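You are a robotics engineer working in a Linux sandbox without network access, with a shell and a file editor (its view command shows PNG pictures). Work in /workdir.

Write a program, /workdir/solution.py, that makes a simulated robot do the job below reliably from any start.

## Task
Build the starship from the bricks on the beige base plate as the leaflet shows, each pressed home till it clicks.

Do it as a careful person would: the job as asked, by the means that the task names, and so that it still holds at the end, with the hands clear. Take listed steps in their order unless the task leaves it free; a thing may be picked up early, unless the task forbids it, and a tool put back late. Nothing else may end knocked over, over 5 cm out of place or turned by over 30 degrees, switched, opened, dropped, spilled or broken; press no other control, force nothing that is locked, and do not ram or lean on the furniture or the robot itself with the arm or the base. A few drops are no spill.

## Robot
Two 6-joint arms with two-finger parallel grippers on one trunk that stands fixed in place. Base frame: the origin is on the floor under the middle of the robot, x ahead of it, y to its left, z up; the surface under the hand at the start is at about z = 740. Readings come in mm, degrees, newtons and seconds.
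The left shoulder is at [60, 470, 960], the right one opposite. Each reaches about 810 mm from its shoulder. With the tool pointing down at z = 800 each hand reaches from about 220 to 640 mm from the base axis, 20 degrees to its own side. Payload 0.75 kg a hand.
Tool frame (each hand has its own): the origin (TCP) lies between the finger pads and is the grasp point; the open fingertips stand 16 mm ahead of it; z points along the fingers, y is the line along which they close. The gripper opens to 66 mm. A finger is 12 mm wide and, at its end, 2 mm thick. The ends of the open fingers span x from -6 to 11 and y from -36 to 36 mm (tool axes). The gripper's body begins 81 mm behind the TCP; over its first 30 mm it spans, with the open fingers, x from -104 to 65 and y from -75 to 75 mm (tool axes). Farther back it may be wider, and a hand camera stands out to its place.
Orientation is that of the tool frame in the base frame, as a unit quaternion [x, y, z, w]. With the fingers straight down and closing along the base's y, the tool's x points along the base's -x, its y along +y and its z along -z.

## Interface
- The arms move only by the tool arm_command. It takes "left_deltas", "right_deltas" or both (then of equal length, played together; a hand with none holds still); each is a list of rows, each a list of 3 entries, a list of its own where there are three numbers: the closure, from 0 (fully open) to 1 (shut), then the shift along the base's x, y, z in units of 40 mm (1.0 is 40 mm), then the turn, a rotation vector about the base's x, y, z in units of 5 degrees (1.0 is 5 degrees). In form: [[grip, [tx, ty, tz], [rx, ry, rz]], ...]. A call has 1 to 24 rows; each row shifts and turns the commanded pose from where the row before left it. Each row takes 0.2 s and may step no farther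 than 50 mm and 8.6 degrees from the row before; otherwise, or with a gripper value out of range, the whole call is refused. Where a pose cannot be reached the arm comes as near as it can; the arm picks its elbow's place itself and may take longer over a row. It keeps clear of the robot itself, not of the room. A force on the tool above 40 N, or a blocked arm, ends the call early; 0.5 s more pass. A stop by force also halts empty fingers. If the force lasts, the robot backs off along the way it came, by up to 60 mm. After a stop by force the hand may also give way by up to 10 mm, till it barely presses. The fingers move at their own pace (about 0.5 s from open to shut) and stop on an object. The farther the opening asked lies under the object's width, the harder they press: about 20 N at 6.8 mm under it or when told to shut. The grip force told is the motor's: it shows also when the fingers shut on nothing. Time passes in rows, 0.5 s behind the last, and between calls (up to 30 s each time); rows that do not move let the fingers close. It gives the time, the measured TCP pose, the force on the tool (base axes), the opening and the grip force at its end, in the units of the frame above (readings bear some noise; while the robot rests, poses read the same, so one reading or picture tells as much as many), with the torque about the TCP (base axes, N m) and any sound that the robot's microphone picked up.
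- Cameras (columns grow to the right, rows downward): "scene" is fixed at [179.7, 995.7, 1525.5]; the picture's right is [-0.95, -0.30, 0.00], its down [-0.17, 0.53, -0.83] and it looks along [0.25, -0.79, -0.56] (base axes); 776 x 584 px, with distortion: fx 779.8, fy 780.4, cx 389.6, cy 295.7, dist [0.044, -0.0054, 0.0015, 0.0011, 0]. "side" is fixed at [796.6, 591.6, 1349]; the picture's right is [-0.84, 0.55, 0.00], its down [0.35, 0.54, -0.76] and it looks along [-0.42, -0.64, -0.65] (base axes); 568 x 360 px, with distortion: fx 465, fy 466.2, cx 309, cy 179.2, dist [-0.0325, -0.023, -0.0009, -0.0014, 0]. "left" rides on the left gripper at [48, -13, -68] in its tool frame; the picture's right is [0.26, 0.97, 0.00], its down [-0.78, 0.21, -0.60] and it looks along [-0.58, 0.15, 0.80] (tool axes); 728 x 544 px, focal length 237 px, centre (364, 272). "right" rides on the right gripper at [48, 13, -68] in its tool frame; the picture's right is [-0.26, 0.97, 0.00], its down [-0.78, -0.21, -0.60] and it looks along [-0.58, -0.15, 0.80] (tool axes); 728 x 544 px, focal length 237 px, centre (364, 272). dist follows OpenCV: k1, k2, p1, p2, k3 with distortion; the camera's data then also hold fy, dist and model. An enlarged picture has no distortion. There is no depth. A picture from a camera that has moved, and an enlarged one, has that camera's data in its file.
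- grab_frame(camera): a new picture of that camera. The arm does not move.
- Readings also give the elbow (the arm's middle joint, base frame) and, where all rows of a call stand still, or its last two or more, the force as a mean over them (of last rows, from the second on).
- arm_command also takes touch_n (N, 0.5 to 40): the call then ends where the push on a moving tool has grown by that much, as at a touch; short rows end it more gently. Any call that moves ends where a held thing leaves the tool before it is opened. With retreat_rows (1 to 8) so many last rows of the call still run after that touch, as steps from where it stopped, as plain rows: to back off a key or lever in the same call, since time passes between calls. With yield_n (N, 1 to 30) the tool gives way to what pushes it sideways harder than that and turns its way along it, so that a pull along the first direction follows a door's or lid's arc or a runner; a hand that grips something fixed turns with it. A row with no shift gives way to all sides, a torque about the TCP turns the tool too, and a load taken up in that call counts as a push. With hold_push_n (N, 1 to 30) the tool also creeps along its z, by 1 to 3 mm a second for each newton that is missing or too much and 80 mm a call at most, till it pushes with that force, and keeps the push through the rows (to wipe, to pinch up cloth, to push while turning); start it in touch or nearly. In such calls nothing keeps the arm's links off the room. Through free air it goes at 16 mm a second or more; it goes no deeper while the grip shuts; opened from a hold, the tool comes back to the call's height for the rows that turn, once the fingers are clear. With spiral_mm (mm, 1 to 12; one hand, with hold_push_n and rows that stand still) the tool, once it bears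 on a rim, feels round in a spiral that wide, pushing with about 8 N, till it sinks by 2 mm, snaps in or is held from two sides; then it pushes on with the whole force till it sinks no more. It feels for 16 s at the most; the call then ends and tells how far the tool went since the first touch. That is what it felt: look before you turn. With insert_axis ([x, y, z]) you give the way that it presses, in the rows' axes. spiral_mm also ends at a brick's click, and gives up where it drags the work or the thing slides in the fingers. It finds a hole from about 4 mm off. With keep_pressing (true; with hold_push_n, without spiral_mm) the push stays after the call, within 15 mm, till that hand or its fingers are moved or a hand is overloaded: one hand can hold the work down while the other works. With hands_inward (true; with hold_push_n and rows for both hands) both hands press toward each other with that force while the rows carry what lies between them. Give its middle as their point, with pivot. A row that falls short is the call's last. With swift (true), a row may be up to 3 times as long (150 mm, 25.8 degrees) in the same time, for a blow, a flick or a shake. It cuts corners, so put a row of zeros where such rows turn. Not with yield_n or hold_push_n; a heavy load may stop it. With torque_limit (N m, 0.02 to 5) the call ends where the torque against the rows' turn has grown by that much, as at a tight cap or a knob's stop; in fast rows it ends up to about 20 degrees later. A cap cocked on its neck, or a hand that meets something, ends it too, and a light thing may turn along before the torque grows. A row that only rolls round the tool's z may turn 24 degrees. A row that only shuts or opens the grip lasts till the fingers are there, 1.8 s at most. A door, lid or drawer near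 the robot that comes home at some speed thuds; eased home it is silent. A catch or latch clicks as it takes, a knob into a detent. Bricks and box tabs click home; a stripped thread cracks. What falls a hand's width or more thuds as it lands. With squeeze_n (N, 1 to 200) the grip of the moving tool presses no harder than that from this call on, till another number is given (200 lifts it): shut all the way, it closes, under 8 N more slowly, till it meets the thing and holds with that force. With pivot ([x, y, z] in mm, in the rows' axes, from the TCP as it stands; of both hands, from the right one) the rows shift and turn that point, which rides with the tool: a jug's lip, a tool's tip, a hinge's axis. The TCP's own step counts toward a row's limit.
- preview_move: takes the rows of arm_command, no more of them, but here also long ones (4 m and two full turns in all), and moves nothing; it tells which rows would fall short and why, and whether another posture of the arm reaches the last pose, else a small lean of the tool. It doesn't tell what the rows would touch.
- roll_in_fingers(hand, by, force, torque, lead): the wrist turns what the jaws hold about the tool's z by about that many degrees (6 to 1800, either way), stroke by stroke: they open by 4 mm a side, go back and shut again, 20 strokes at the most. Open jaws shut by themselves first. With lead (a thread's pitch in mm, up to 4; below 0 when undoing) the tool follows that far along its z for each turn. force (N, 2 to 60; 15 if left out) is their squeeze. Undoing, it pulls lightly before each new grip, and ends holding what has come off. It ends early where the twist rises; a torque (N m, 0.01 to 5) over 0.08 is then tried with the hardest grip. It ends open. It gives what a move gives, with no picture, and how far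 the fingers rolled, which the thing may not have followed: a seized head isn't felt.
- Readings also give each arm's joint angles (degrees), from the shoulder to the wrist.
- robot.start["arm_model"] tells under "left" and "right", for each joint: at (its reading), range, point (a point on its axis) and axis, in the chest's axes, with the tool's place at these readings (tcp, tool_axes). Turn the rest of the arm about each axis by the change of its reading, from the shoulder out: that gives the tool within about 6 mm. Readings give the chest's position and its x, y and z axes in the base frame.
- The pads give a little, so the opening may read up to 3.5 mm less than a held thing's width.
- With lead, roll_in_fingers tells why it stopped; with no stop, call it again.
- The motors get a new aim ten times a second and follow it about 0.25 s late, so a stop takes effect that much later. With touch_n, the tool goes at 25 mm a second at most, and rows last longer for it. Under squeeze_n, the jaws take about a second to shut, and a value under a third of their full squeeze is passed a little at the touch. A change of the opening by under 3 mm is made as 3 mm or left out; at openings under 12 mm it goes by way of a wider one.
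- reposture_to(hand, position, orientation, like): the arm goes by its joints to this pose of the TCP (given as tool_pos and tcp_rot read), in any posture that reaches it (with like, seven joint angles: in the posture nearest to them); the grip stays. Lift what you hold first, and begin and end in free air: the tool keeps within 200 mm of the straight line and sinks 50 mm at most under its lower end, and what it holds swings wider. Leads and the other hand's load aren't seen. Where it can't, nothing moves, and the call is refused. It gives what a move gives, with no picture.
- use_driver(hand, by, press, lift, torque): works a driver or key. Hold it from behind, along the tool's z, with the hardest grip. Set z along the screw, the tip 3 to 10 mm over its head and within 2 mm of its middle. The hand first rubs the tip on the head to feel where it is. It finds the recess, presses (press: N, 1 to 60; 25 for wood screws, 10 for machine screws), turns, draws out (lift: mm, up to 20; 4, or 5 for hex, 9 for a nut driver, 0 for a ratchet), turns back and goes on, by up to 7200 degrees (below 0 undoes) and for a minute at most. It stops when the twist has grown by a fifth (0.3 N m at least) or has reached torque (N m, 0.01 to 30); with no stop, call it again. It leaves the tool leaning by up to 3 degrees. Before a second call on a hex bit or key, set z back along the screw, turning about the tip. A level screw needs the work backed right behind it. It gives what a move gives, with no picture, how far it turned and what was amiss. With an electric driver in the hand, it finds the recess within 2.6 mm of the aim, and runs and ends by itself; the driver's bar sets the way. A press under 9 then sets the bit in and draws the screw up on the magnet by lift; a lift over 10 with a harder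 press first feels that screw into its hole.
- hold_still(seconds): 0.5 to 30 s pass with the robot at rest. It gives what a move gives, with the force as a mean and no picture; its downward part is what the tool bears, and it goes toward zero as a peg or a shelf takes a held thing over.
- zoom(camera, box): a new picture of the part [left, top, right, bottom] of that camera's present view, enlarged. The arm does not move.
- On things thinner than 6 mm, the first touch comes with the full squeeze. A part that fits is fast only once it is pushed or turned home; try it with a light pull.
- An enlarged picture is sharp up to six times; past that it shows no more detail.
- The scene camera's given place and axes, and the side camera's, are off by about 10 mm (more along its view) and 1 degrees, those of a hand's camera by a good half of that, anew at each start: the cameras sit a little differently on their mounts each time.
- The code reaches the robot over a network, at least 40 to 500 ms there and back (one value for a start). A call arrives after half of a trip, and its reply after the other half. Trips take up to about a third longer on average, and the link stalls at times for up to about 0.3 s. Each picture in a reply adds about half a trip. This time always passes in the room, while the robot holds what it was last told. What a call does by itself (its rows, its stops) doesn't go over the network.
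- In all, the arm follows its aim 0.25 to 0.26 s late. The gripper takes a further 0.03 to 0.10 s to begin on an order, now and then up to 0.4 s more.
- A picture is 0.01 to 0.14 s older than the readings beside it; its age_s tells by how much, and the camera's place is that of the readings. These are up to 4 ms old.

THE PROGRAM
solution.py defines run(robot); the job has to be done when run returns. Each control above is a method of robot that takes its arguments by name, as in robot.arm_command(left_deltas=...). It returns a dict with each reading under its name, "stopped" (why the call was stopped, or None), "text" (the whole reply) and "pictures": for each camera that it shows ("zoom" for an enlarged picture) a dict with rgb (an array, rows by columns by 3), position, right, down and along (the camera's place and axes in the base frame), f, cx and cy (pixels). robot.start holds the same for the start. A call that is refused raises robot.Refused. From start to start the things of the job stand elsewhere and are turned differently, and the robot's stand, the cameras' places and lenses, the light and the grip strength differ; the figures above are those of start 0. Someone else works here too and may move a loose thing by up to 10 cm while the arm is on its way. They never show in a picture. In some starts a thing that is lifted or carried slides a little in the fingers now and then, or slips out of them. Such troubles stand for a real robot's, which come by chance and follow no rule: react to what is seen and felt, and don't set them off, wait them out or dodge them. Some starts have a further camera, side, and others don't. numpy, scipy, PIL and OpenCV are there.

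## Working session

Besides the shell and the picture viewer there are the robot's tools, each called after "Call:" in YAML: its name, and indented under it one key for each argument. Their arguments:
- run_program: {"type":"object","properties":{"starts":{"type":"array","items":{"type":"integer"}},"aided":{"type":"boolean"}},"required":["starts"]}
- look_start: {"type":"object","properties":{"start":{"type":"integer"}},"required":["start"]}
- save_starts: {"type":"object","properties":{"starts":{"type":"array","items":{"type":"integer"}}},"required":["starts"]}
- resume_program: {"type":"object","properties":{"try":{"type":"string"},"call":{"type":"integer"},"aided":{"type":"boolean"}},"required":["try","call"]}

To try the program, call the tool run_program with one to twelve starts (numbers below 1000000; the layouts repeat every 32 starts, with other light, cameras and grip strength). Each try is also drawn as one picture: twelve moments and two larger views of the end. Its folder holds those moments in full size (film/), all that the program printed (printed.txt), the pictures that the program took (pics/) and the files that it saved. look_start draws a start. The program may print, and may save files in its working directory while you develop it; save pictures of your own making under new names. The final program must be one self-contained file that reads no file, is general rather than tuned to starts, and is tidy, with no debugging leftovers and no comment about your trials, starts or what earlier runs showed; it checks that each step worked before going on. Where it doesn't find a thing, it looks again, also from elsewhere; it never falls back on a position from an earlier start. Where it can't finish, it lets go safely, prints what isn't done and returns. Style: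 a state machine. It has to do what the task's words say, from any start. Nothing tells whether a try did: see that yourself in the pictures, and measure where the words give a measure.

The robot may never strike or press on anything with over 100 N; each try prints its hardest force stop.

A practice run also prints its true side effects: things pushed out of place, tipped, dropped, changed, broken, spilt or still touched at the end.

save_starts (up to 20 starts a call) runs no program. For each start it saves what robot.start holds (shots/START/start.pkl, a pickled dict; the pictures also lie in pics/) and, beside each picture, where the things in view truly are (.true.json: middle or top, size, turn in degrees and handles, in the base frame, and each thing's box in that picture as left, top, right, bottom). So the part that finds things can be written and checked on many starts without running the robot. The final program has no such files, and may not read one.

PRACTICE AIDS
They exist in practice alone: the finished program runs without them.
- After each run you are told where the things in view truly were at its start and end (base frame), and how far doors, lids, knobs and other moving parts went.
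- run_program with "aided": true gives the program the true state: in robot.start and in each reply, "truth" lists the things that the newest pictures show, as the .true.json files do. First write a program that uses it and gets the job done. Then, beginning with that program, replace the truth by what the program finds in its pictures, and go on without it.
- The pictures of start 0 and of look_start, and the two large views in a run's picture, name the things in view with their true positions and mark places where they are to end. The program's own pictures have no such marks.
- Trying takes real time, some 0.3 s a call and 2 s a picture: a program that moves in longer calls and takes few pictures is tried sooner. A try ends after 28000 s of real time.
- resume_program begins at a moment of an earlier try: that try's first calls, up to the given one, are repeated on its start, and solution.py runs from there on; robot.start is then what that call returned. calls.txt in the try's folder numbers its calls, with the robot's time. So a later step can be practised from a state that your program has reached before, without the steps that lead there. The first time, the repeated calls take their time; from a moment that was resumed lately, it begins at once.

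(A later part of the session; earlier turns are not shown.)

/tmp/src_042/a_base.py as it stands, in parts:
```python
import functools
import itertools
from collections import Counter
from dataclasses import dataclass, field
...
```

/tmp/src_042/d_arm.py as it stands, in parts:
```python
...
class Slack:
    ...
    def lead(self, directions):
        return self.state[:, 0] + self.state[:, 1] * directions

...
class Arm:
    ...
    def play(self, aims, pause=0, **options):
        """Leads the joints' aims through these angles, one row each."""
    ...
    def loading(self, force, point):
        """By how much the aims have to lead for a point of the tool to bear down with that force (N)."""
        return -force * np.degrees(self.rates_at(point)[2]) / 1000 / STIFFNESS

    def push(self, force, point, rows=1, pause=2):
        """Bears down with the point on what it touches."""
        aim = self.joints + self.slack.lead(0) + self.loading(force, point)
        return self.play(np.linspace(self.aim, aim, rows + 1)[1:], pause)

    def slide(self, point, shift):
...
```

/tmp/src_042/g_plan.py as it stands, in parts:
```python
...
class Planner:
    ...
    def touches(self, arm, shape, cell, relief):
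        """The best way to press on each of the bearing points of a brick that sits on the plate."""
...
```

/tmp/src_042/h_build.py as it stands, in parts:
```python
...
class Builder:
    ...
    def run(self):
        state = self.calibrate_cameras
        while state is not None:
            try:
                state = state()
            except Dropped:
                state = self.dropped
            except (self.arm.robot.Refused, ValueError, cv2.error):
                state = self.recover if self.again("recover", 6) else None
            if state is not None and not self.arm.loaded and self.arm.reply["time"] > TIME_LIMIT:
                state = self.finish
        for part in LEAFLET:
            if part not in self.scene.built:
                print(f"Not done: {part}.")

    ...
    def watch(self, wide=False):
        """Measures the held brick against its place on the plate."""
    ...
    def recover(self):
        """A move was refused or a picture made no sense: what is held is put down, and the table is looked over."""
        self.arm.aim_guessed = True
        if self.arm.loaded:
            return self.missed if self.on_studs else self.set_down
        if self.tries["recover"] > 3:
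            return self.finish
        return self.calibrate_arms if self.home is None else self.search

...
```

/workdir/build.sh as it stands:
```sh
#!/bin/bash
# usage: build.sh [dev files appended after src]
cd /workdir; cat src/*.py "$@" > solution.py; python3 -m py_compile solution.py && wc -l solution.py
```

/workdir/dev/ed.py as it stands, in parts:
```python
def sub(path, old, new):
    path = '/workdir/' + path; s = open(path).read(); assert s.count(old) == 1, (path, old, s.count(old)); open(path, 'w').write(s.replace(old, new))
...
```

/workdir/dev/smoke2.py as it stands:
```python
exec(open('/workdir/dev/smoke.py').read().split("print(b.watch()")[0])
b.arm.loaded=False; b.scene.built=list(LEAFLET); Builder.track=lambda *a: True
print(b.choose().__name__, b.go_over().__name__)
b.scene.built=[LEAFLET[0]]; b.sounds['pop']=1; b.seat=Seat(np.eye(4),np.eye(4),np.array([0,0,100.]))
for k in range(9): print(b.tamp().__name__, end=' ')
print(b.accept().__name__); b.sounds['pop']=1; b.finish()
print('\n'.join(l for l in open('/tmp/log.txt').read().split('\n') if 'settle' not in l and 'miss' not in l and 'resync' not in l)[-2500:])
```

```bash
cd /workdir; sed -n 286,400p src/h_build.py; grep -n "\.push(" src/*.py dev/trace.py dev/smoke*.py
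```

```text
            first = min(spots, key=lambda spot: np.linalg.norm(spot - self.arm.tool[:3, 3])
                        + 1000 * (self.nearest_arm(spot) is not self.arm))
            group = [spot for spot in spots if np.linalg.norm(spot - first) < 150]
            spots = [spot for spot in spots if np.linalg.norm(spot - first) >= 150]
            self.use(self.nearest_arm(first))
            self.face((np.min(group, axis=0) + np.max(group, axis=0)) / 2, 240)
            for spot in itertools.filterfalse(scene.explains, group):
                picture = self.arm.look(around(spot, 50, 50))
                brick = self.note_brick(picture, spot, 20)
                if brick and not picture.shows(apply(brick.pose, brick.shape.outline + 7 * unit(brick.shape.outline))).all():
                    scene.bricks.remove(brick)

    def strays(self):
        """The spots where something loose lies on the plate."""
        self.use(self.nearest_arm(self.scene.plate[:3, 3]))
        picture = self.find_plate()
        return [] if picture is None else self.scene.strays(picture)

    # ---- States: getting to know the robot and the table ----

    def calibrate_cameras(self):
        for self.arm in self.arms:
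            self.park()
        for self.arm in self.arms:
            for heading in (0, 40, -40):
                self.arm.swing(pose(tool_rotation(heading, 0.4 * abs(heading)), (300, 400 * self.arm.sign, 980)))
                if self.arm.calibrate_camera():
                    break
        return self.calibrate_arms

    def calibrate_arms(self):
        """Both arms look at the plate from several sides; their joint readings are corrected to agree."""
        if not self.again("calibrate", 4):
            return self.finish
        scene, views, misfits = self.scene, [], []
        scene.plate, turned = None, 20 * (self.tries["calibrate"] - 1)
        for arm in sorted(self.arms, key=lambda arm: arm is not self.arm):
            self.use(arm)
            arm.set_opening(FULL_OPENING)
            self.travel(pose(tool_rotation((turned - 30) * arm.sign, 10), (430 - 2 * turned, 100 * arm.sign, 1030)))
            spotted = spot_plate(arm.zoom([0, 0, *arm.lens.size]))
            if spotted is not None and scene.plate is not None:
                spotted = max(spotted @ yawed((0, 90, 180, 270)), key=lambda p: p[:3, 0] @ scene.plate[:3, 0])
            scene.plate = scene.plate if spotted is None else spotted
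            if scene.plate is None:
                return self.calibrate_arms
            for distance, tilt, swing in ((290, 0, 0), (210, 10, -40), (210, 10, 40), (240, 30, 0), (180, -10, 0)):
                reach = 20 if sum(view[0] is arm for view in views) > 1 else 40
                self.face(scene.plate[:3, 3], distance, tilt, swing)
                picture = arm.look(apply(scene.plate, PLATE_CORNERS * (0.9 + reach / 100)))
                fit = search_plate(picture, scene.parts(), scene.plate, reach)
                if fit.share > 0.5:
                    views.append((arm, arm.joints, inverse(picture.camera) @ fit.pose))
                    scene.plate, misfits = calibrate_joints(self.arms, views, scene.plate)
        if min(sum(view[0] is arm for view in views) for arm in self.arms) < 3 or np.median(misfits) > 3.5:
            return self.calibrate_arms
        return self.survey

    def survey(self):
        """Charts the table, or a part of it, and marks the spots where something small lies."""
        scene, chart, searches = self.scene, Chart(), self.tries["search"]
        for cell in sorted(self.cells, key=lambda cell: cell[1] * self.arm.sign < 0):
            self.use(self.nearest_arm(cell))
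            self.face(cell, 330, 0, -(0.5, 0.0, 1.0)[searches % 3] * self.arm.chain.bearing(cell))
            chart.add(self.arm.look(around(cell, 125, 160)), cell)
        if self.cells is CELLS:
            scene.take_over(chart)
        if scene.board is None:
            return self.search
        clutter = cv2.erode(np.uint8(scene.clutter), disc(45 if searches or self.cells is not CELLS else 1)) > 0
        ignored = clutter | scene.taken(4) | chart.filled(apply(scene.plate, PLATE.corners), 8)
        spots = [scene.on_ground(spot) for spot in chart.spots(ignored, 0.05 if searches < 2 else 0.02)[:45]]
        self.spots = [spot for spot in spots if np.linalg.norm(spot - self.nearest_arm(spot).chain.shoulder) < FARTHEST]
        return self.identify

    def identify(self):
        """Finds out what lies at the spots. Those that stay unclear get a close look while a brick is missing."""
        scene, searches = self.scene, self.tries["search"]
        if self.home is None and not searches:
            self.glance(self.spots)
        on_ship = [scene.on_top(apply(scene.plate, part.cell[:3, 3])) for part in scene.built[::-1] if searches]
        for index, spot in enumerate(self.suspects + self.spots + on_ship):
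            if (index < len(self.suspects) or scene.missing()) and not scene.explains(spot):
                self.use(self.viewer(spot))
                self.face(spot, 170, swing=(0, -30, 30)[searches % 3])
                self.note_brick(self.arm.look(around(spot, 50, 50)), spot, 20, leaning=scene.missing())
        if self.home is not None:
            return self.choose
        return self.search if not searches and any(map(scene.surplus, LEAFLET)) else self.lay_out

    def lay_out(self):
        """Chooses which way the ship points on the plate, and where the plate is kept while it is built."""
        self.scene.plate, self.home = self.planner.lay_out()
        return self.choose

    def lost(self):
        """Looks for a brick around the place where it was last."""
        scene, place = self.scene, self.last_place
        if not self.again("lost", 8):
            return self.search
        self.cells, self.suspects = [np.r_[place[:2], BOARD_Z]], []
        if np.linalg.norm((place - scene.plate[:3, 3])[:2]) < 150:
            self.suspects = self.strays()
        self.suspects.append(scene.on_top(place))
        return self.survey

    def search(self):
        """Looks everywhere for what is missing; what is doubtful, and every other time all, is identified afresh."""
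        if not self.again("search", 5):
            return self.finish
        scene = self.scene
        doubtful = [brick for brick in scene.bricks if self.tries["search"] % 2 == 0 or scene.surplus(brick) > 0]
        scene.bricks = [brick for brick in scene.bricks if brick not in doubtful]
        self.cells = CELLS
        self.suspects = self.strays() + sorted((brick.pose[:3, 3] for brick in doubtful), key=lambda place: place[1])
src/h_build.py:203:        arm.push(8, edge, pause=0)
src/h_build.py:205:        arm.push(0, edge)
src/h_build.py:242:            if not arm.push(force, point) or self.sounds["click"] > clicks:
src/h_build.py:246:        arm.push(0, point, pause=0)
src/h_build.py:586:            if self.clicked or not arm.push(force, point) or self.clicked or not self.watch():
src/h_build.py:589:                arm.push(2, point)
src/h_build.py:593:        arm.push(2, point)
```

```bash
cd /workdir; cat > /tmp/edit1.py <<'EOF'
import sys
sys.path.insert(0, "/workdir/dev")
from ed import sub
sub("src/a_base.py", "import functools\nimport itertools\n",
'''"""Builds the starship of the leaflet on the beige base plate.

The hand cameras and the arms are calibrated on the fingers and on the plate, and the loose bricks are found by fitting
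their shapes to close-ups. Each brick is then taken, turned over on the table if need be, hooked onto its studs and
pressed till it clicks. Builder, at the end of the file, is the state machine.
"""

import functools
import itertools
''')
sub("src/d_arm.py", '''    def push(self, force, point, rows=1, pause=2):
        """Bears down with the point on what it touches."""
        aim = self.joints + self.slack.lead(0) + self.loading(force, point)
        return self.play(np.linspace(self.aim, aim, rows + 1)[1:], pause)
''', '''    def push(self, force, point, pause=2):
        """Bears down with the point on what it touches."""
        return self.play(np.array([self.joints + self.slack.lead(0) + self.loading(force, point)]), pause)

    def pulse(self, force, point):
        """Bears down for a moment and eases off in the same call, so that nothing clicks between calls."""
        rest = self.joints + self.slack.lead(0)
        return self.play(np.array([rest + self.loading(load, point) for load in [force] * 8 + [5] * 2]))
''')
sub("src/h_build.py", "if self.clicked or not arm.push(force, point) or self.clicked or not self.watch():",
    "if self.clicked or not arm.pulse(force, point) or self.clicked or not self.watch():")
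sub("src/h_build.py", "except (self.arm.robot.Refused, ValueError, cv2.error):", "except (self.arm.robot.Refused, ValueError, IndexError, cv2.error):")
sub("src/h_build.py", '''            return self.missed if self.on_studs else self.set_down
        if self.tries["recover"] > 3:''', '''            return self.missed if self.on_studs or self.tries["recover"] > 3 else self.set_down
        if self.tries["recover"] > 3:''')
EOF
python3 /tmp/edit1.py; diff -r /tmp/src_042 src; grep -n "push" dev/trace.py dev/guard.py; ./build.sh dev/snap.py dev/trace.py dev/guard.py dev/timing.py; cd dev; (time python3 smoke.py | tail -5; time python3 smoke2.py | tail -5) 2>&1
```

```text
diff -r /tmp/src_042/a_base.py src/a_base.py
0a1,7
> """Builds the starship of the leaflet on the beige base plate.
> 
> The hand cameras and the arms are calibrated on the fingers and on the plate, and the loose bricks are found by fitting
> their shapes to close-ups. Each brick is then taken, turned over on the table if need be, hooked onto its studs and
> pressed till it clicks. Builder, at the end of the file, is the state machine.
> """
> 
diff -r /tmp/src_042/d_arm.py src/d_arm.py
307c307
<     def push(self, force, point, rows=1, pause=2):
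---
>     def push(self, force, point, pause=2):
309,310c309,314
<         aim = self.joints + self.slack.lead(0) + self.loading(force, point)
<         return self.play(np.linspace(self.aim, aim, rows + 1)[1:], pause)
---
>         return self.play(np.array([self.joints + self.slack.lead(0) + self.loading(force, point)]), pause)
> 
>     def pulse(self, force, point):
>         """Bears down for a moment and eases off in the same call, so that nothing clicks between calls."""
>         rest = self.joints + self.slack.lead(0)
>         return self.play(np.array([rest + self.loading(load, point) for load in [force] * 8 + [5] * 2]))
diff -r /tmp/src_042/h_build.py src/h_build.py
78c78
<             except (self.arm.robot.Refused, ValueError, cv2.error):
---
>             except (self.arm.robot.Refused, ValueError, IndexError, cv2.error):
586c586
<             if self.clicked or not arm.push(force, point) or self.clicked or not self.watch():
---
>             if self.clicked or not arm.pulse(force, point) or self.clicked or not self.watch():
663c663
<             return self.missed if self.on_studs else self.set_down
---
>             return self.missed if self.on_studs or self.tries["recover"] > 3 else self.set_down
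dev/trace.py:48:@wrap_(Arm, 'push')
dev/trace.py:50:    r = inner(self, force, *a, **k); log('   push', force, 'F', self.reading('force')); return r
2816 solution.py
[8]      resync
[10]      travel miss [ 119.2  149.6 -126.9   -4.   -12.   -29.2] joints [52. 19. 80. -0. 82. 52.]
[11]    id 11 [450. 250. 752.] none 0.7s
[11] CHOOSE t=0 built 1, loose 0 drift [0. 0. 0.]


real	0m14.714s
user	0m15.883s
sys	0m0.124s
[358] TAMP t=34 
[358] TAMP t=34 
[358] ACCEPT t=34 {'click': 0, 'pop': 1}
[358] FINISH t=34 


real	0m3.142s
user	0m3.239s
sys	0m0.072s
```

```bash
cd /workdir; diff -r /tmp/src_042 src | wc -l; ./build.sh; grep -n -i "print(\|open(\|pickle\|truth\|debug\|trial\|import " solution.py; awk 'length > 130' solution.py | wc -l; python3 -m pyflakes solution.py 2>&1 | head; ls runs | tail -5
```

```text
37
2597 solution.py
8:import functools
9:import itertools
10:from collections import Counter
11:from dataclasses import dataclass, field
13:import cv2
14:import numpy as np
15:from scipy.optimize import least_squares
16:from scipy.spatial import ConvexHull
17:from scipy.spatial.transform import Rotation
2005:                print(f"Not done: {part}.")
2564:            print(f"Seen in its place and pressed hard, but a click is missing: {self.plan.part}.")
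2592:            print("Not done: a part was heard to come loose, and not to click home again.")
3
python3.13: No module named pyflakes
042_start221
042_start222
042_start223
042_start224
043_start215
```

Call:
run_program:
  starts: [300,301,302,303]

```text
start 300: the program ran to its end; ended at 2021 s after 1444 calls; force stops 0; side effects: none; picture: runs/044_start300/film.png
truly, at the start (base frame, mm): beige base plate middle [465.0, -85.0, 751.0], turned -88.0 degrees; dark grey two-by-four brick middle [344.0, -347.0, 755.0], turned 79.0 degrees; dark grey two-by-four brick middle [333.0, -401.0, 751.0], turned -114.0 degrees; white two-by-three sloped brick middle [302.0, -292.0, 746.0], turned 145.0 degrees; white two-by-four brick middle [287.0, -25.0, 746.0], turned -10.0 degrees; white two-by-four brick middle [463.0, -460.0, 746.0], turned 119.0 degrees; red two-by-two sloped brick middle [432.0, 79.0, 755.0], turned -92.0 degrees; red two-by-two sloped brick middle [373.0, -423.0, 743.0], turned 146.0 degrees; grey two-by-six brick middle [584.0, -133.0, 755.0], turned 153.0 degrees; grey two-by-six brick middle [494.0, 69.0, 755.0], turned -25.0 degrees; black two-by-two brick middle [441.0, 113.0, 755.0], turned 162.0 degrees; white two-by-three brick middle [590.0, -313.0, 755.0], turned -131.0 degrees; white two-by-two sloped brick middle [440.0, 270.0, 746.0], turned 13.0 degrees; black round brick middle [375.0, -63.0, 755.0], turned 69.0 degrees; black round brick middle [510.0, 111.0, 755.0], turned -100.0 degrees; red two-by-four brick middle [351.0, -8.0, 755.0], turned -165.0 degrees
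truly, at the end (base frame, mm): beige base plate middle [466.0, -89.0, 751.0], turned -88.0 degrees; dark grey two-by-four brick middle [442.0, -90.0, 758.0], turned 2.0 degrees; dark grey two-by-four brick middle [474.0, -89.0, 758.0], turned -178.0 degrees; white two-by-three sloped brick middle [502.0, -88.0, 758.0], turned 2.0 degrees; white two-by-four brick middle [440.0, -50.0, 758.0], turned 2.0 degrees; white two-by-four brick middle [443.0, -130.0, 758.0], turned -178.0 degrees; red two-by-two sloped brick middle [451.0, -130.0, 777.0], turned 2.0 degrees; red two-by-two sloped brick middle [448.0, -50.0, 777.0], turned 2.0 degrees; grey two-by-six brick middle [451.0, -114.0, 767.0], turned 92.0 degrees; grey two-by-six brick middle [449.0, -66.0, 767.0], turned -88.0 degrees; black two-by-two brick middle [434.0, -91.0, 767.0], turned 92.0 degrees; white two-by-three brick middle [470.0, -89.0, 767.0], turned -178.0 degrees; white two-by-two sloped brick middle [490.0, -88.0, 767.0], turned 2.0 degrees; black round brick middle [435.0, -131.0, 767.0], turned 2.0 degrees; black round brick middle [432.0, -51.0, 767.0], turned -178.0 degrees; red two-by-four brick middle [450.0, -90.0, 777.0], turned -178.0 degrees

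start 301: the program ran to its end; ended at 1008 s after 482 calls; force stops 0; side effects: none; picture: runs/044_start301/film.png
truly, at the start (base frame, mm): beige base plate middle [467.0, -60.0, 751.0], turned -102.0 degrees; dark grey two-by-four brick middle [340.0, -38.0, 755.0], turned -11.0 degrees; dark grey two-by-four brick middle [636.0, 66.0, 746.0], turned 90.0 degrees; white two-by-three sloped brick middle [287.0, -265.0, 746.0], turned -47.0 degrees; white two-by-four brick middle [530.0, -251.0, 755.0], turned 87.0 degrees; white two-by-four brick middle [585.0, -178.0, 755.0], turned 82.0 degrees; red two-by-two sloped brick middle [429.0, 124.0, 755.0], turned -92.0 degrees; red two-by-two sloped brick middle [281.0, -215.0, 746.0], turned -19.0 degrees; grey two-by-six brick middle [303.0, -119.0, 746.0], turned -84.0 degrees; grey two-by-six brick middle [483.0, 120.0, 755.0], turned 87.0 degrees; black two-by-two brick middle [427.0, 172.0, 755.0], turned -90.0 degrees; white two-by-three brick middle [533.0, -307.0, 755.0], turned -31.0 degrees; white two-by-two sloped brick middle [517.0, 160.0, 755.0], turned -99.0 degrees; black round brick middle [324.0, -386.0, 746.0], turned -85.0 degrees; black round brick middle [480.0, 188.0, 755.0], turned 95.0 degrees; red two-by-four brick middle [554.0, 40.0, 755.0], turned -175.0 degrees
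truly, at the end (base frame, mm): beige base plate middle [468.0, -59.0, 751.0], turned -101.0 degrees; dark grey two-by-four brick middle [463.0, -83.0, 758.0], turned 79.0 degrees; dark grey two-by-four brick middle [635.0, -4.0, 746.0], turned 88.0 degrees; white two-by-three sloped brick middle [287.0, -265.0, 746.0], turned -47.0 degrees; white two-by-four brick middle [530.0, -251.0, 755.0], turned 87.0 degrees; white two-by-four brick middle [585.0, -178.0, 755.0], turned 82.0 degrees; red two-by-two sloped brick middle [429.0, 124.0, 755.0], turned -92.0 degrees; red two-by-two sloped brick middle [281.0, -215.0, 746.0], turned -19.0 degrees; grey two-by-six brick middle [303.0, -119.0, 746.0], turned -84.0 degrees; grey two-by-six brick middle [471.0, 70.0, 755.0], turned 140.0 degrees; black two-by-two brick middle [427.0, 172.0, 755.0], turned -90.0 degrees; white two-by-three brick middle [533.0, -307.0, 755.0], turned -31.0 degrees; white two-by-two sloped brick middle [480.0, 131.0, 755.0], turned -16.0 degrees; black round brick middle [324.0, -386.0, 746.0], turned -85.0 degrees; black round brick middle [480.0, 188.0, 755.0], turned 95.0 degrees; red two-by-four brick middle [554.0, 40.0, 755.0], turned -175.0 degrees
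Not done: the dark grey 2x4 of step 2.
Not done: the white 2x3 slope of step 3.
Not done: the white 2x4 of step 4.
Not done: the white 2x4 of step 4.
Not done: the red 2x2 slope of step 5.
Not done: the red 2x2 slope of step 5.
Not done: the grey 2x6 of step 6.
Not done: the grey 2x6 of step 6.
Not done: the white 2x3 of step 7.
Not done: the black 2x2 of step 7.
Not done: the white 2x2 slope of step 8.
Not done: the black round of step 9.
Not done: the black round of step 9.
Not done: the red 2x4 of step 10.
Not done: the blue 2x2 slope of step 11.
Not done: the red 2x2 slope of step 12.
Not done: the red 2x2 slope of step 12.
Not done: the white 2x3 slope of step 13.

start 302: the program ran to its end; ended at 2022 s after 1231 calls; force stops 0; side effects: none; picture: runs/044_start302/film.png
truly, at the start (base frame, mm): beige base plate middle [462.0, 59.0, 751.0], turned -88.0 degrees; dark grey two-by-four brick middle [308.0, -229.0, 746.0], turned -60.0 degrees; dark grey two-by-four brick middle [376.0, 183.0, 755.0], turned 37.0 degrees; white two-by-three sloped brick middle [516.0, -48.0, 755.0], turned 57.0 degrees; white two-by-four brick middle [419.0, -64.0, 755.0], turned -178.0 degrees; white two-by-four brick middle [381.0, -323.0, 746.0], turned 131.0 degrees; red two-by-two sloped brick middle [420.0, 244.0, 755.0], turned -168.0 degrees; red two-by-two sloped brick middle [604.0, 52.0, 755.0], turned 173.0 degrees; grey two-by-six brick middle [560.0, -244.0, 755.0], turned -154.0 degrees; grey two-by-six brick middle [483.0, 220.0, 755.0], turned 87.0 degrees; black two-by-two brick middle [447.0, 289.0, 755.0], turned -172.0 degrees; white two-by-three brick middle [557.0, -143.0, 755.0], turned 73.0 degrees; white two-by-two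 sloped brick middle [621.0, 199.0, 746.0], turned -4.0 degrees; black round brick middle [539.0, -310.0, 746.0], turned -171.0 degrees; black round brick middle [480.0, 288.0, 755.0], turned 95.0 degrees; red two-by-four brick middle [540.0, 164.0, 755.0], turned -61.0 degrees
truly, at the end (base frame, mm): beige base plate middle [476.0, 77.0, 751.0], turned -95.0 degrees; dark grey two-by-four brick middle [476.0, 69.0, 758.0], turned -95.0 degrees; dark grey two-by-four brick middle [478.0, 101.0, 758.0], turned -95.0 degrees; white two-by-three sloped brick middle [478.0, 97.0, 787.0], turned -95.0 degrees; white two-by-four brick middle [439.0, 104.0, 758.0], turned -95.0 degrees; white two-by-four brick middle [518.0, 97.0, 758.0], turned -95.0 degrees; red two-by-two sloped brick middle [516.0, 74.0, 758.0], turned -95.0 degrees; red two-by-two sloped brick middle [518.0, 89.0, 777.0], turned -95.0 degrees; grey two-by-six brick middle [502.0, 91.0, 767.0], turned -5.0 degrees; grey two-by-six brick middle [454.0, 95.0, 767.0], turned 175.0 degrees; black two-by-two brick middle [479.0, 109.0, 767.0], turned 85.0 degrees; white two-by-three brick middle [476.0, 73.0, 767.0], turned 85.0 degrees; white two-by-two sloped brick middle [474.0, 53.0, 767.0], turned -95.0 degrees; black round brick middle [519.0, 105.0, 767.0], turned 175.0 degrees; black round brick middle [439.0, 112.0, 767.0], turned -5.0 degrees; red two-by-four brick middle [478.0, 93.0, 777.0], turned -95.0 degrees

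start 303: the program ran to its end; ended at 1873 s after 1297 calls; force stops 0; side effects: none; picture: runs/044_start303/film.png
truly, at the start (base frame, mm): beige base plate middle [504.0, -76.0, 751.0], turned 81.0 degrees; dark grey two-by-four brick middle [498.0, -252.0, 755.0], turned 157.0 degrees; dark grey two-by-four brick middle [443.0, -393.0, 746.0], turned -131.0 degrees; white two-by-three sloped brick middle [385.0, -199.0, 755.0], turned 33.0 degrees; white two-by-four brick middle [306.0, -3.0, 746.0], turned -93.0 degrees; white two-by-four brick middle [332.0, -298.0, 752.0], turned -137.0 degrees; red two-by-two sloped brick middle [429.0, 124.0, 755.0], turned -92.0 degrees; red two-by-two sloped brick middle [339.0, -66.0, 755.0], turned -165.0 degrees; grey two-by-six brick middle [333.0, 53.0, 753.0], turned 47.0 degrees; grey two-by-six brick middle [483.0, 120.0, 755.0], turned 87.0 degrees; black two-by-two brick middle [449.0, 191.0, 755.0], turned -81.0 degrees; white two-by-three brick middle [379.0, -397.0, 746.0], turned 159.0 degrees; white two-by-two sloped brick middle [303.0, -84.0, 746.0], turned 133.0 degrees; black round brick middle [370.0, -146.0, 755.0], turned 154.0 degrees; black round brick middle [437.0, 157.0, 755.0], turned 173.0 degrees; red two-by-four brick middle [295.0, 149.0, 746.0], turned -91.0 degrees
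truly, at the end (base frame, mm): beige base plate middle [485.0, -95.0, 751.0], turned 81.0 degrees; dark grey two-by-four brick middle [486.0, -87.0, 758.0], turned -99.0 degrees; dark grey two-by-four brick middle [481.0, -118.0, 758.0], turned -99.0 degrees; white two-by-three sloped brick middle [490.0, -59.0, 758.0], turned 82.0 degrees; white two-by-four brick middle [521.0, -124.0, 758.0], turned 81.0 degrees; white two-by-four brick middle [442.0, -113.0, 758.0], turned -99.0 degrees; red two-by-two sloped brick middle [524.0, -101.0, 758.0], turned 82.0 degrees; red two-by-two sloped brick middle [445.0, -89.0, 758.0], turned 81.0 degrees; grey two-by-six brick middle [459.0, -107.0, 767.0], turned -9.0 degrees; grey two-by-six brick middle [506.0, -114.0, 767.0], turned -9.0 degrees; black two-by-two brick middle [480.0, -126.0, 767.0], turned -9.0 degrees; white two-by-three brick middle [485.0, -91.0, 767.0], turned -98.0 degrees; white two-by-two sloped brick middle [488.0, -71.0, 767.0], turned 81.0 degrees; black round brick middle [441.0, -120.0, 767.0], turned 171.0 degrees; black round brick middle [520.0, -132.0, 767.0], turned 171.0 degrees; red two-by-four brick middle [482.0, -111.0, 777.0], turned -99.0 degrees
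```

```bash
cd /workdir; ls runs/044_start301 runs/044_start301/film; ls runs/044_start301/pics | wc -l; cat runs/044_start30{0,2,3}/printed.txt; awk '{print}' runs/044_start301/calls.txt | cut -c1-150 | sed -n '100,330p' | awk '{printf "%s | ", $0} END {print ""}' | cut -c1-9000
```

```text
runs/044_start301:
calls.txt
film
film.png
pics
printed.txt
solution.py

runs/044_start301/film:
00_0s.png
01_37s.png
02_83s.png
03_109s.png
04_153s.png
05_223s.png
06_317s.png
07_441s.png
08_623s.png
09_734s.png
10_868s.png
11_1008s.png
426
100 187.0 s arm_command | 101 187.8 s reposture_to | 102 191.1 s arm_command | 103 191.2 s zoom | 104 197.9 s arm_command | 105 198.0 s zoom | 106 200.2 s arm_command | 107 201.3 s arm_command | 108 202.9 s arm_command | 109 202.9 s zoom | 110 204.6 s arm_command | 111 204.7 s zoom | 112 205.7 s arm_command | 113 207.3 s arm_command | 114 208.3 s arm_command | 115 210.2 s arm_command | 116 210.3 s zoom | 117 215.4 s arm_command | 118 215.5 s zoom | 119 215.8 s zoom | 120 217.9 s arm_command | 121 219.9 s arm_command | 122 220.0 s zoom | 123 220.2 s zoom | 124 223.2 s arm_command | 125 223.2 s zoom | 126 223.5 s zoom | 127 226.1 s arm_command | 128 226.1 s zoom | 129 226.4 s zoom | 130 229.1 s arm_command | 131 229.2 s zoom | 132 229.4 s zoom | 133 232.2 s arm_command | 134 232.3 s zoom | 135 232.5 s zoom | 136 233.8 s arm_command | 137 235.0 s arm_command | 138 237.0 s arm_command | 139 237.1 s zoom | 140 238.4 s arm_command | 141 240.2 s arm_command | 142 242.0 s arm_command | 143 243.1 s arm_command | 144 245.3 s arm_command | 145 246.1 s arm_command | 146 247.0 s arm_command | 147 249.6 s arm_command | 148 249.7 s zoom | 149 254.2 s arm_command | 150 255.0 s reposture_to | 151 259.6 s arm_command | 152 259.8 s zoom | 153 266.8 s arm_command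 | 154 266.9 s zoom | 155 270.1 s arm_command | 156 270.2 s zoom | 157 273.9 s arm_command | 158 273.9 s zoom | 159 279.1 s arm_command | 160 279.2 s zoom | 161 281.3 s arm_command | 162 282.4 s arm_command | 163 284.0 s arm_command | 164 284.1 s zoom | 165 285.8 s arm_command | 166 285.8 s zoom | 167 286.9 s arm_command | 168 287.9 s arm_command | 169 288.9 s arm_command | 170 289.8 s arm_command | 171 291.6 s arm_command | 172 292.6 s arm_command | 173 294.5 s arm_command | 174 294.6 s zoom | 175 301.1 s arm_command | 176 302.9 s arm_command | 177 304.0 s arm_command | 178 306.0 s arm_command | 179 306.2 s zoom | 180 311.9 s arm_command | 181 312.1 s zoom | 182 314.2 s arm_command | 183 315.4 s arm_command | 184 317.1 s arm_command | 185 317.2 s zoom | 186 318.9 s arm_command | 187 318.9 s zoom | 188 320.0 s arm_command | 189 321.0 s arm_command | 190 321.9 s arm_command | 191 323.5 s arm_command | 192 324.4 s arm_command | 193 326.4 s arm_command | 194 326.5 s zoom | 195 332.7 s arm_command | 196 334.4 s arm_command | 197 335.6 s arm_command | 198 337.6 s arm_command | 199 337.6 s zoom | 200 341.6 s arm_command | 201 341.6 s zoom | 202 343.9 s arm_command | 203 345.0 s arm_command | 204 346.6 s arm_command | 205 346.7 s zoom | 206 348.3 s arm_command | 207 348.4 s zoom | 208 349.4 s arm_command | 209 350.4 s arm_command | 210 351.4 s arm_command | 211 353.1 s arm_command | 212 354.1 s arm_command | 213 356.0 s arm_command | 214 356.1 s zoom | 215 359.9 s arm_command | 216 361.9 s arm_command | 217 363.0 s arm_command | 218 365.0 s arm_command | 219 365.1 s zoom | 220 372.1 s arm_command | 221 373.2 s arm_command | 222 373.3 s zoom | 223 380.0 s arm_command | 224 382.6 s arm_command | 225 382.8 s zoom | 226 389.1 s arm_command | 227 389.8 s reposture_to | 228 393.8 s arm_command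 | 229 393.9 s zoom | 230 398.5 s arm_command | 231 398.6 s zoom | 232 401.7 s arm_command | 233 401.7 s zoom | 234 404.6 s arm_command | 235 404.7 s zoom | 236 408.2 s arm_command | 237 408.3 s zoom | 238 411.1 s arm_command | 239 411.2 s zoom | 240 414.5 s arm_command | 241 414.6 s zoom | 242 416.1 s reposture_to | 243 419.2 s arm_command | 244 419.3 s zoom | 245 422.6 s arm_command | 246 422.7 s zoom | 247 425.6 s arm_command | 248 425.6 s zoom | 249 429.1 s arm_command | 250 429.2 s zoom | 251 432.5 s arm_command | 252 432.5 s zoom | 253 435.6 s arm_command | 254 435.7 s zoom | 255 441.0 s arm_command | 256 441.1 s zoom | 257 444.8 s arm_command | 258 444.9 s zoom | 259 448.5 s arm_command | 260 448.6 s zoom | 261 454.8 s arm_command | 262 455.6 s reposture_to | 263 459.5 s arm_command | 264 459.6 s zoom | 265 464.2 s arm_command | 266 464.3 s zoom | 267 467.4 s arm_command | 268 467.4 s zoom | 269 470.3 s arm_command | 270 470.4 s zoom | 271 474.1 s arm_command | 272 474.1 s zoom | 273 476.8 s arm_command | 274 476.9 s zoom | 275 480.2 s arm_command | 276 480.3 s zoom | 277 481.9 s reposture_to | 278 485.0 s arm_command | 279 485.1 s zoom | 280 488.4 s arm_command | 281 488.4 s zoom | 282 491.1 s arm_command | 283 491.2 s zoom | 284 494.9 s arm_command | 285 495.0 s zoom | 286 498.3 s arm_command | 287 498.4 s zoom | 288 501.4 s arm_command | 289 501.5 s zoom | 290 503.1 s reposture_to | 291 507.2 s arm_command | 292 507.3 s zoom | 293 524.7 s arm_command | 294 524.8 s zoom | 295 541.9 s arm_command | 296 541.9 s zoom | 297 560.9 s arm_command | 298 561.0 s zoom | 299 565.9 s arm_command | 300 565.9 s zoom | 301 570.5 s arm_command | 302 570.5 s zoom | 303 575.3 s arm_command | 304 575.4 s zoom | 305 580.0 s arm_command | 306 580.0 s zoom | 307 585.5 s arm_command |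 308 585.6 s zoom | 309 590.4 s arm_command | 310 590.5 s zoom | 311 607.5 s arm_command | 312 607.6 s zoom | 313 613.7 s arm_command | 314 614.4 s reposture_to | 315 618.6 s arm_command | 316 618.7 s zoom | 317 622.9 s arm_command | 318 623.0 s zoom | 319 626.9 s arm_command | 320 627.0 s zoom | 321 631.0 s arm_command | 322 631.0 s zoom | 323 635.7 s arm_command | 324 635.8 s zoom | 325 639.9 s arm_command | 326 640.0 s zoom | 327 643.9 s arm_command | 328 643.9 s zoom | 329 647.7 s arm_command | 330 647.7 s zoom | 
```

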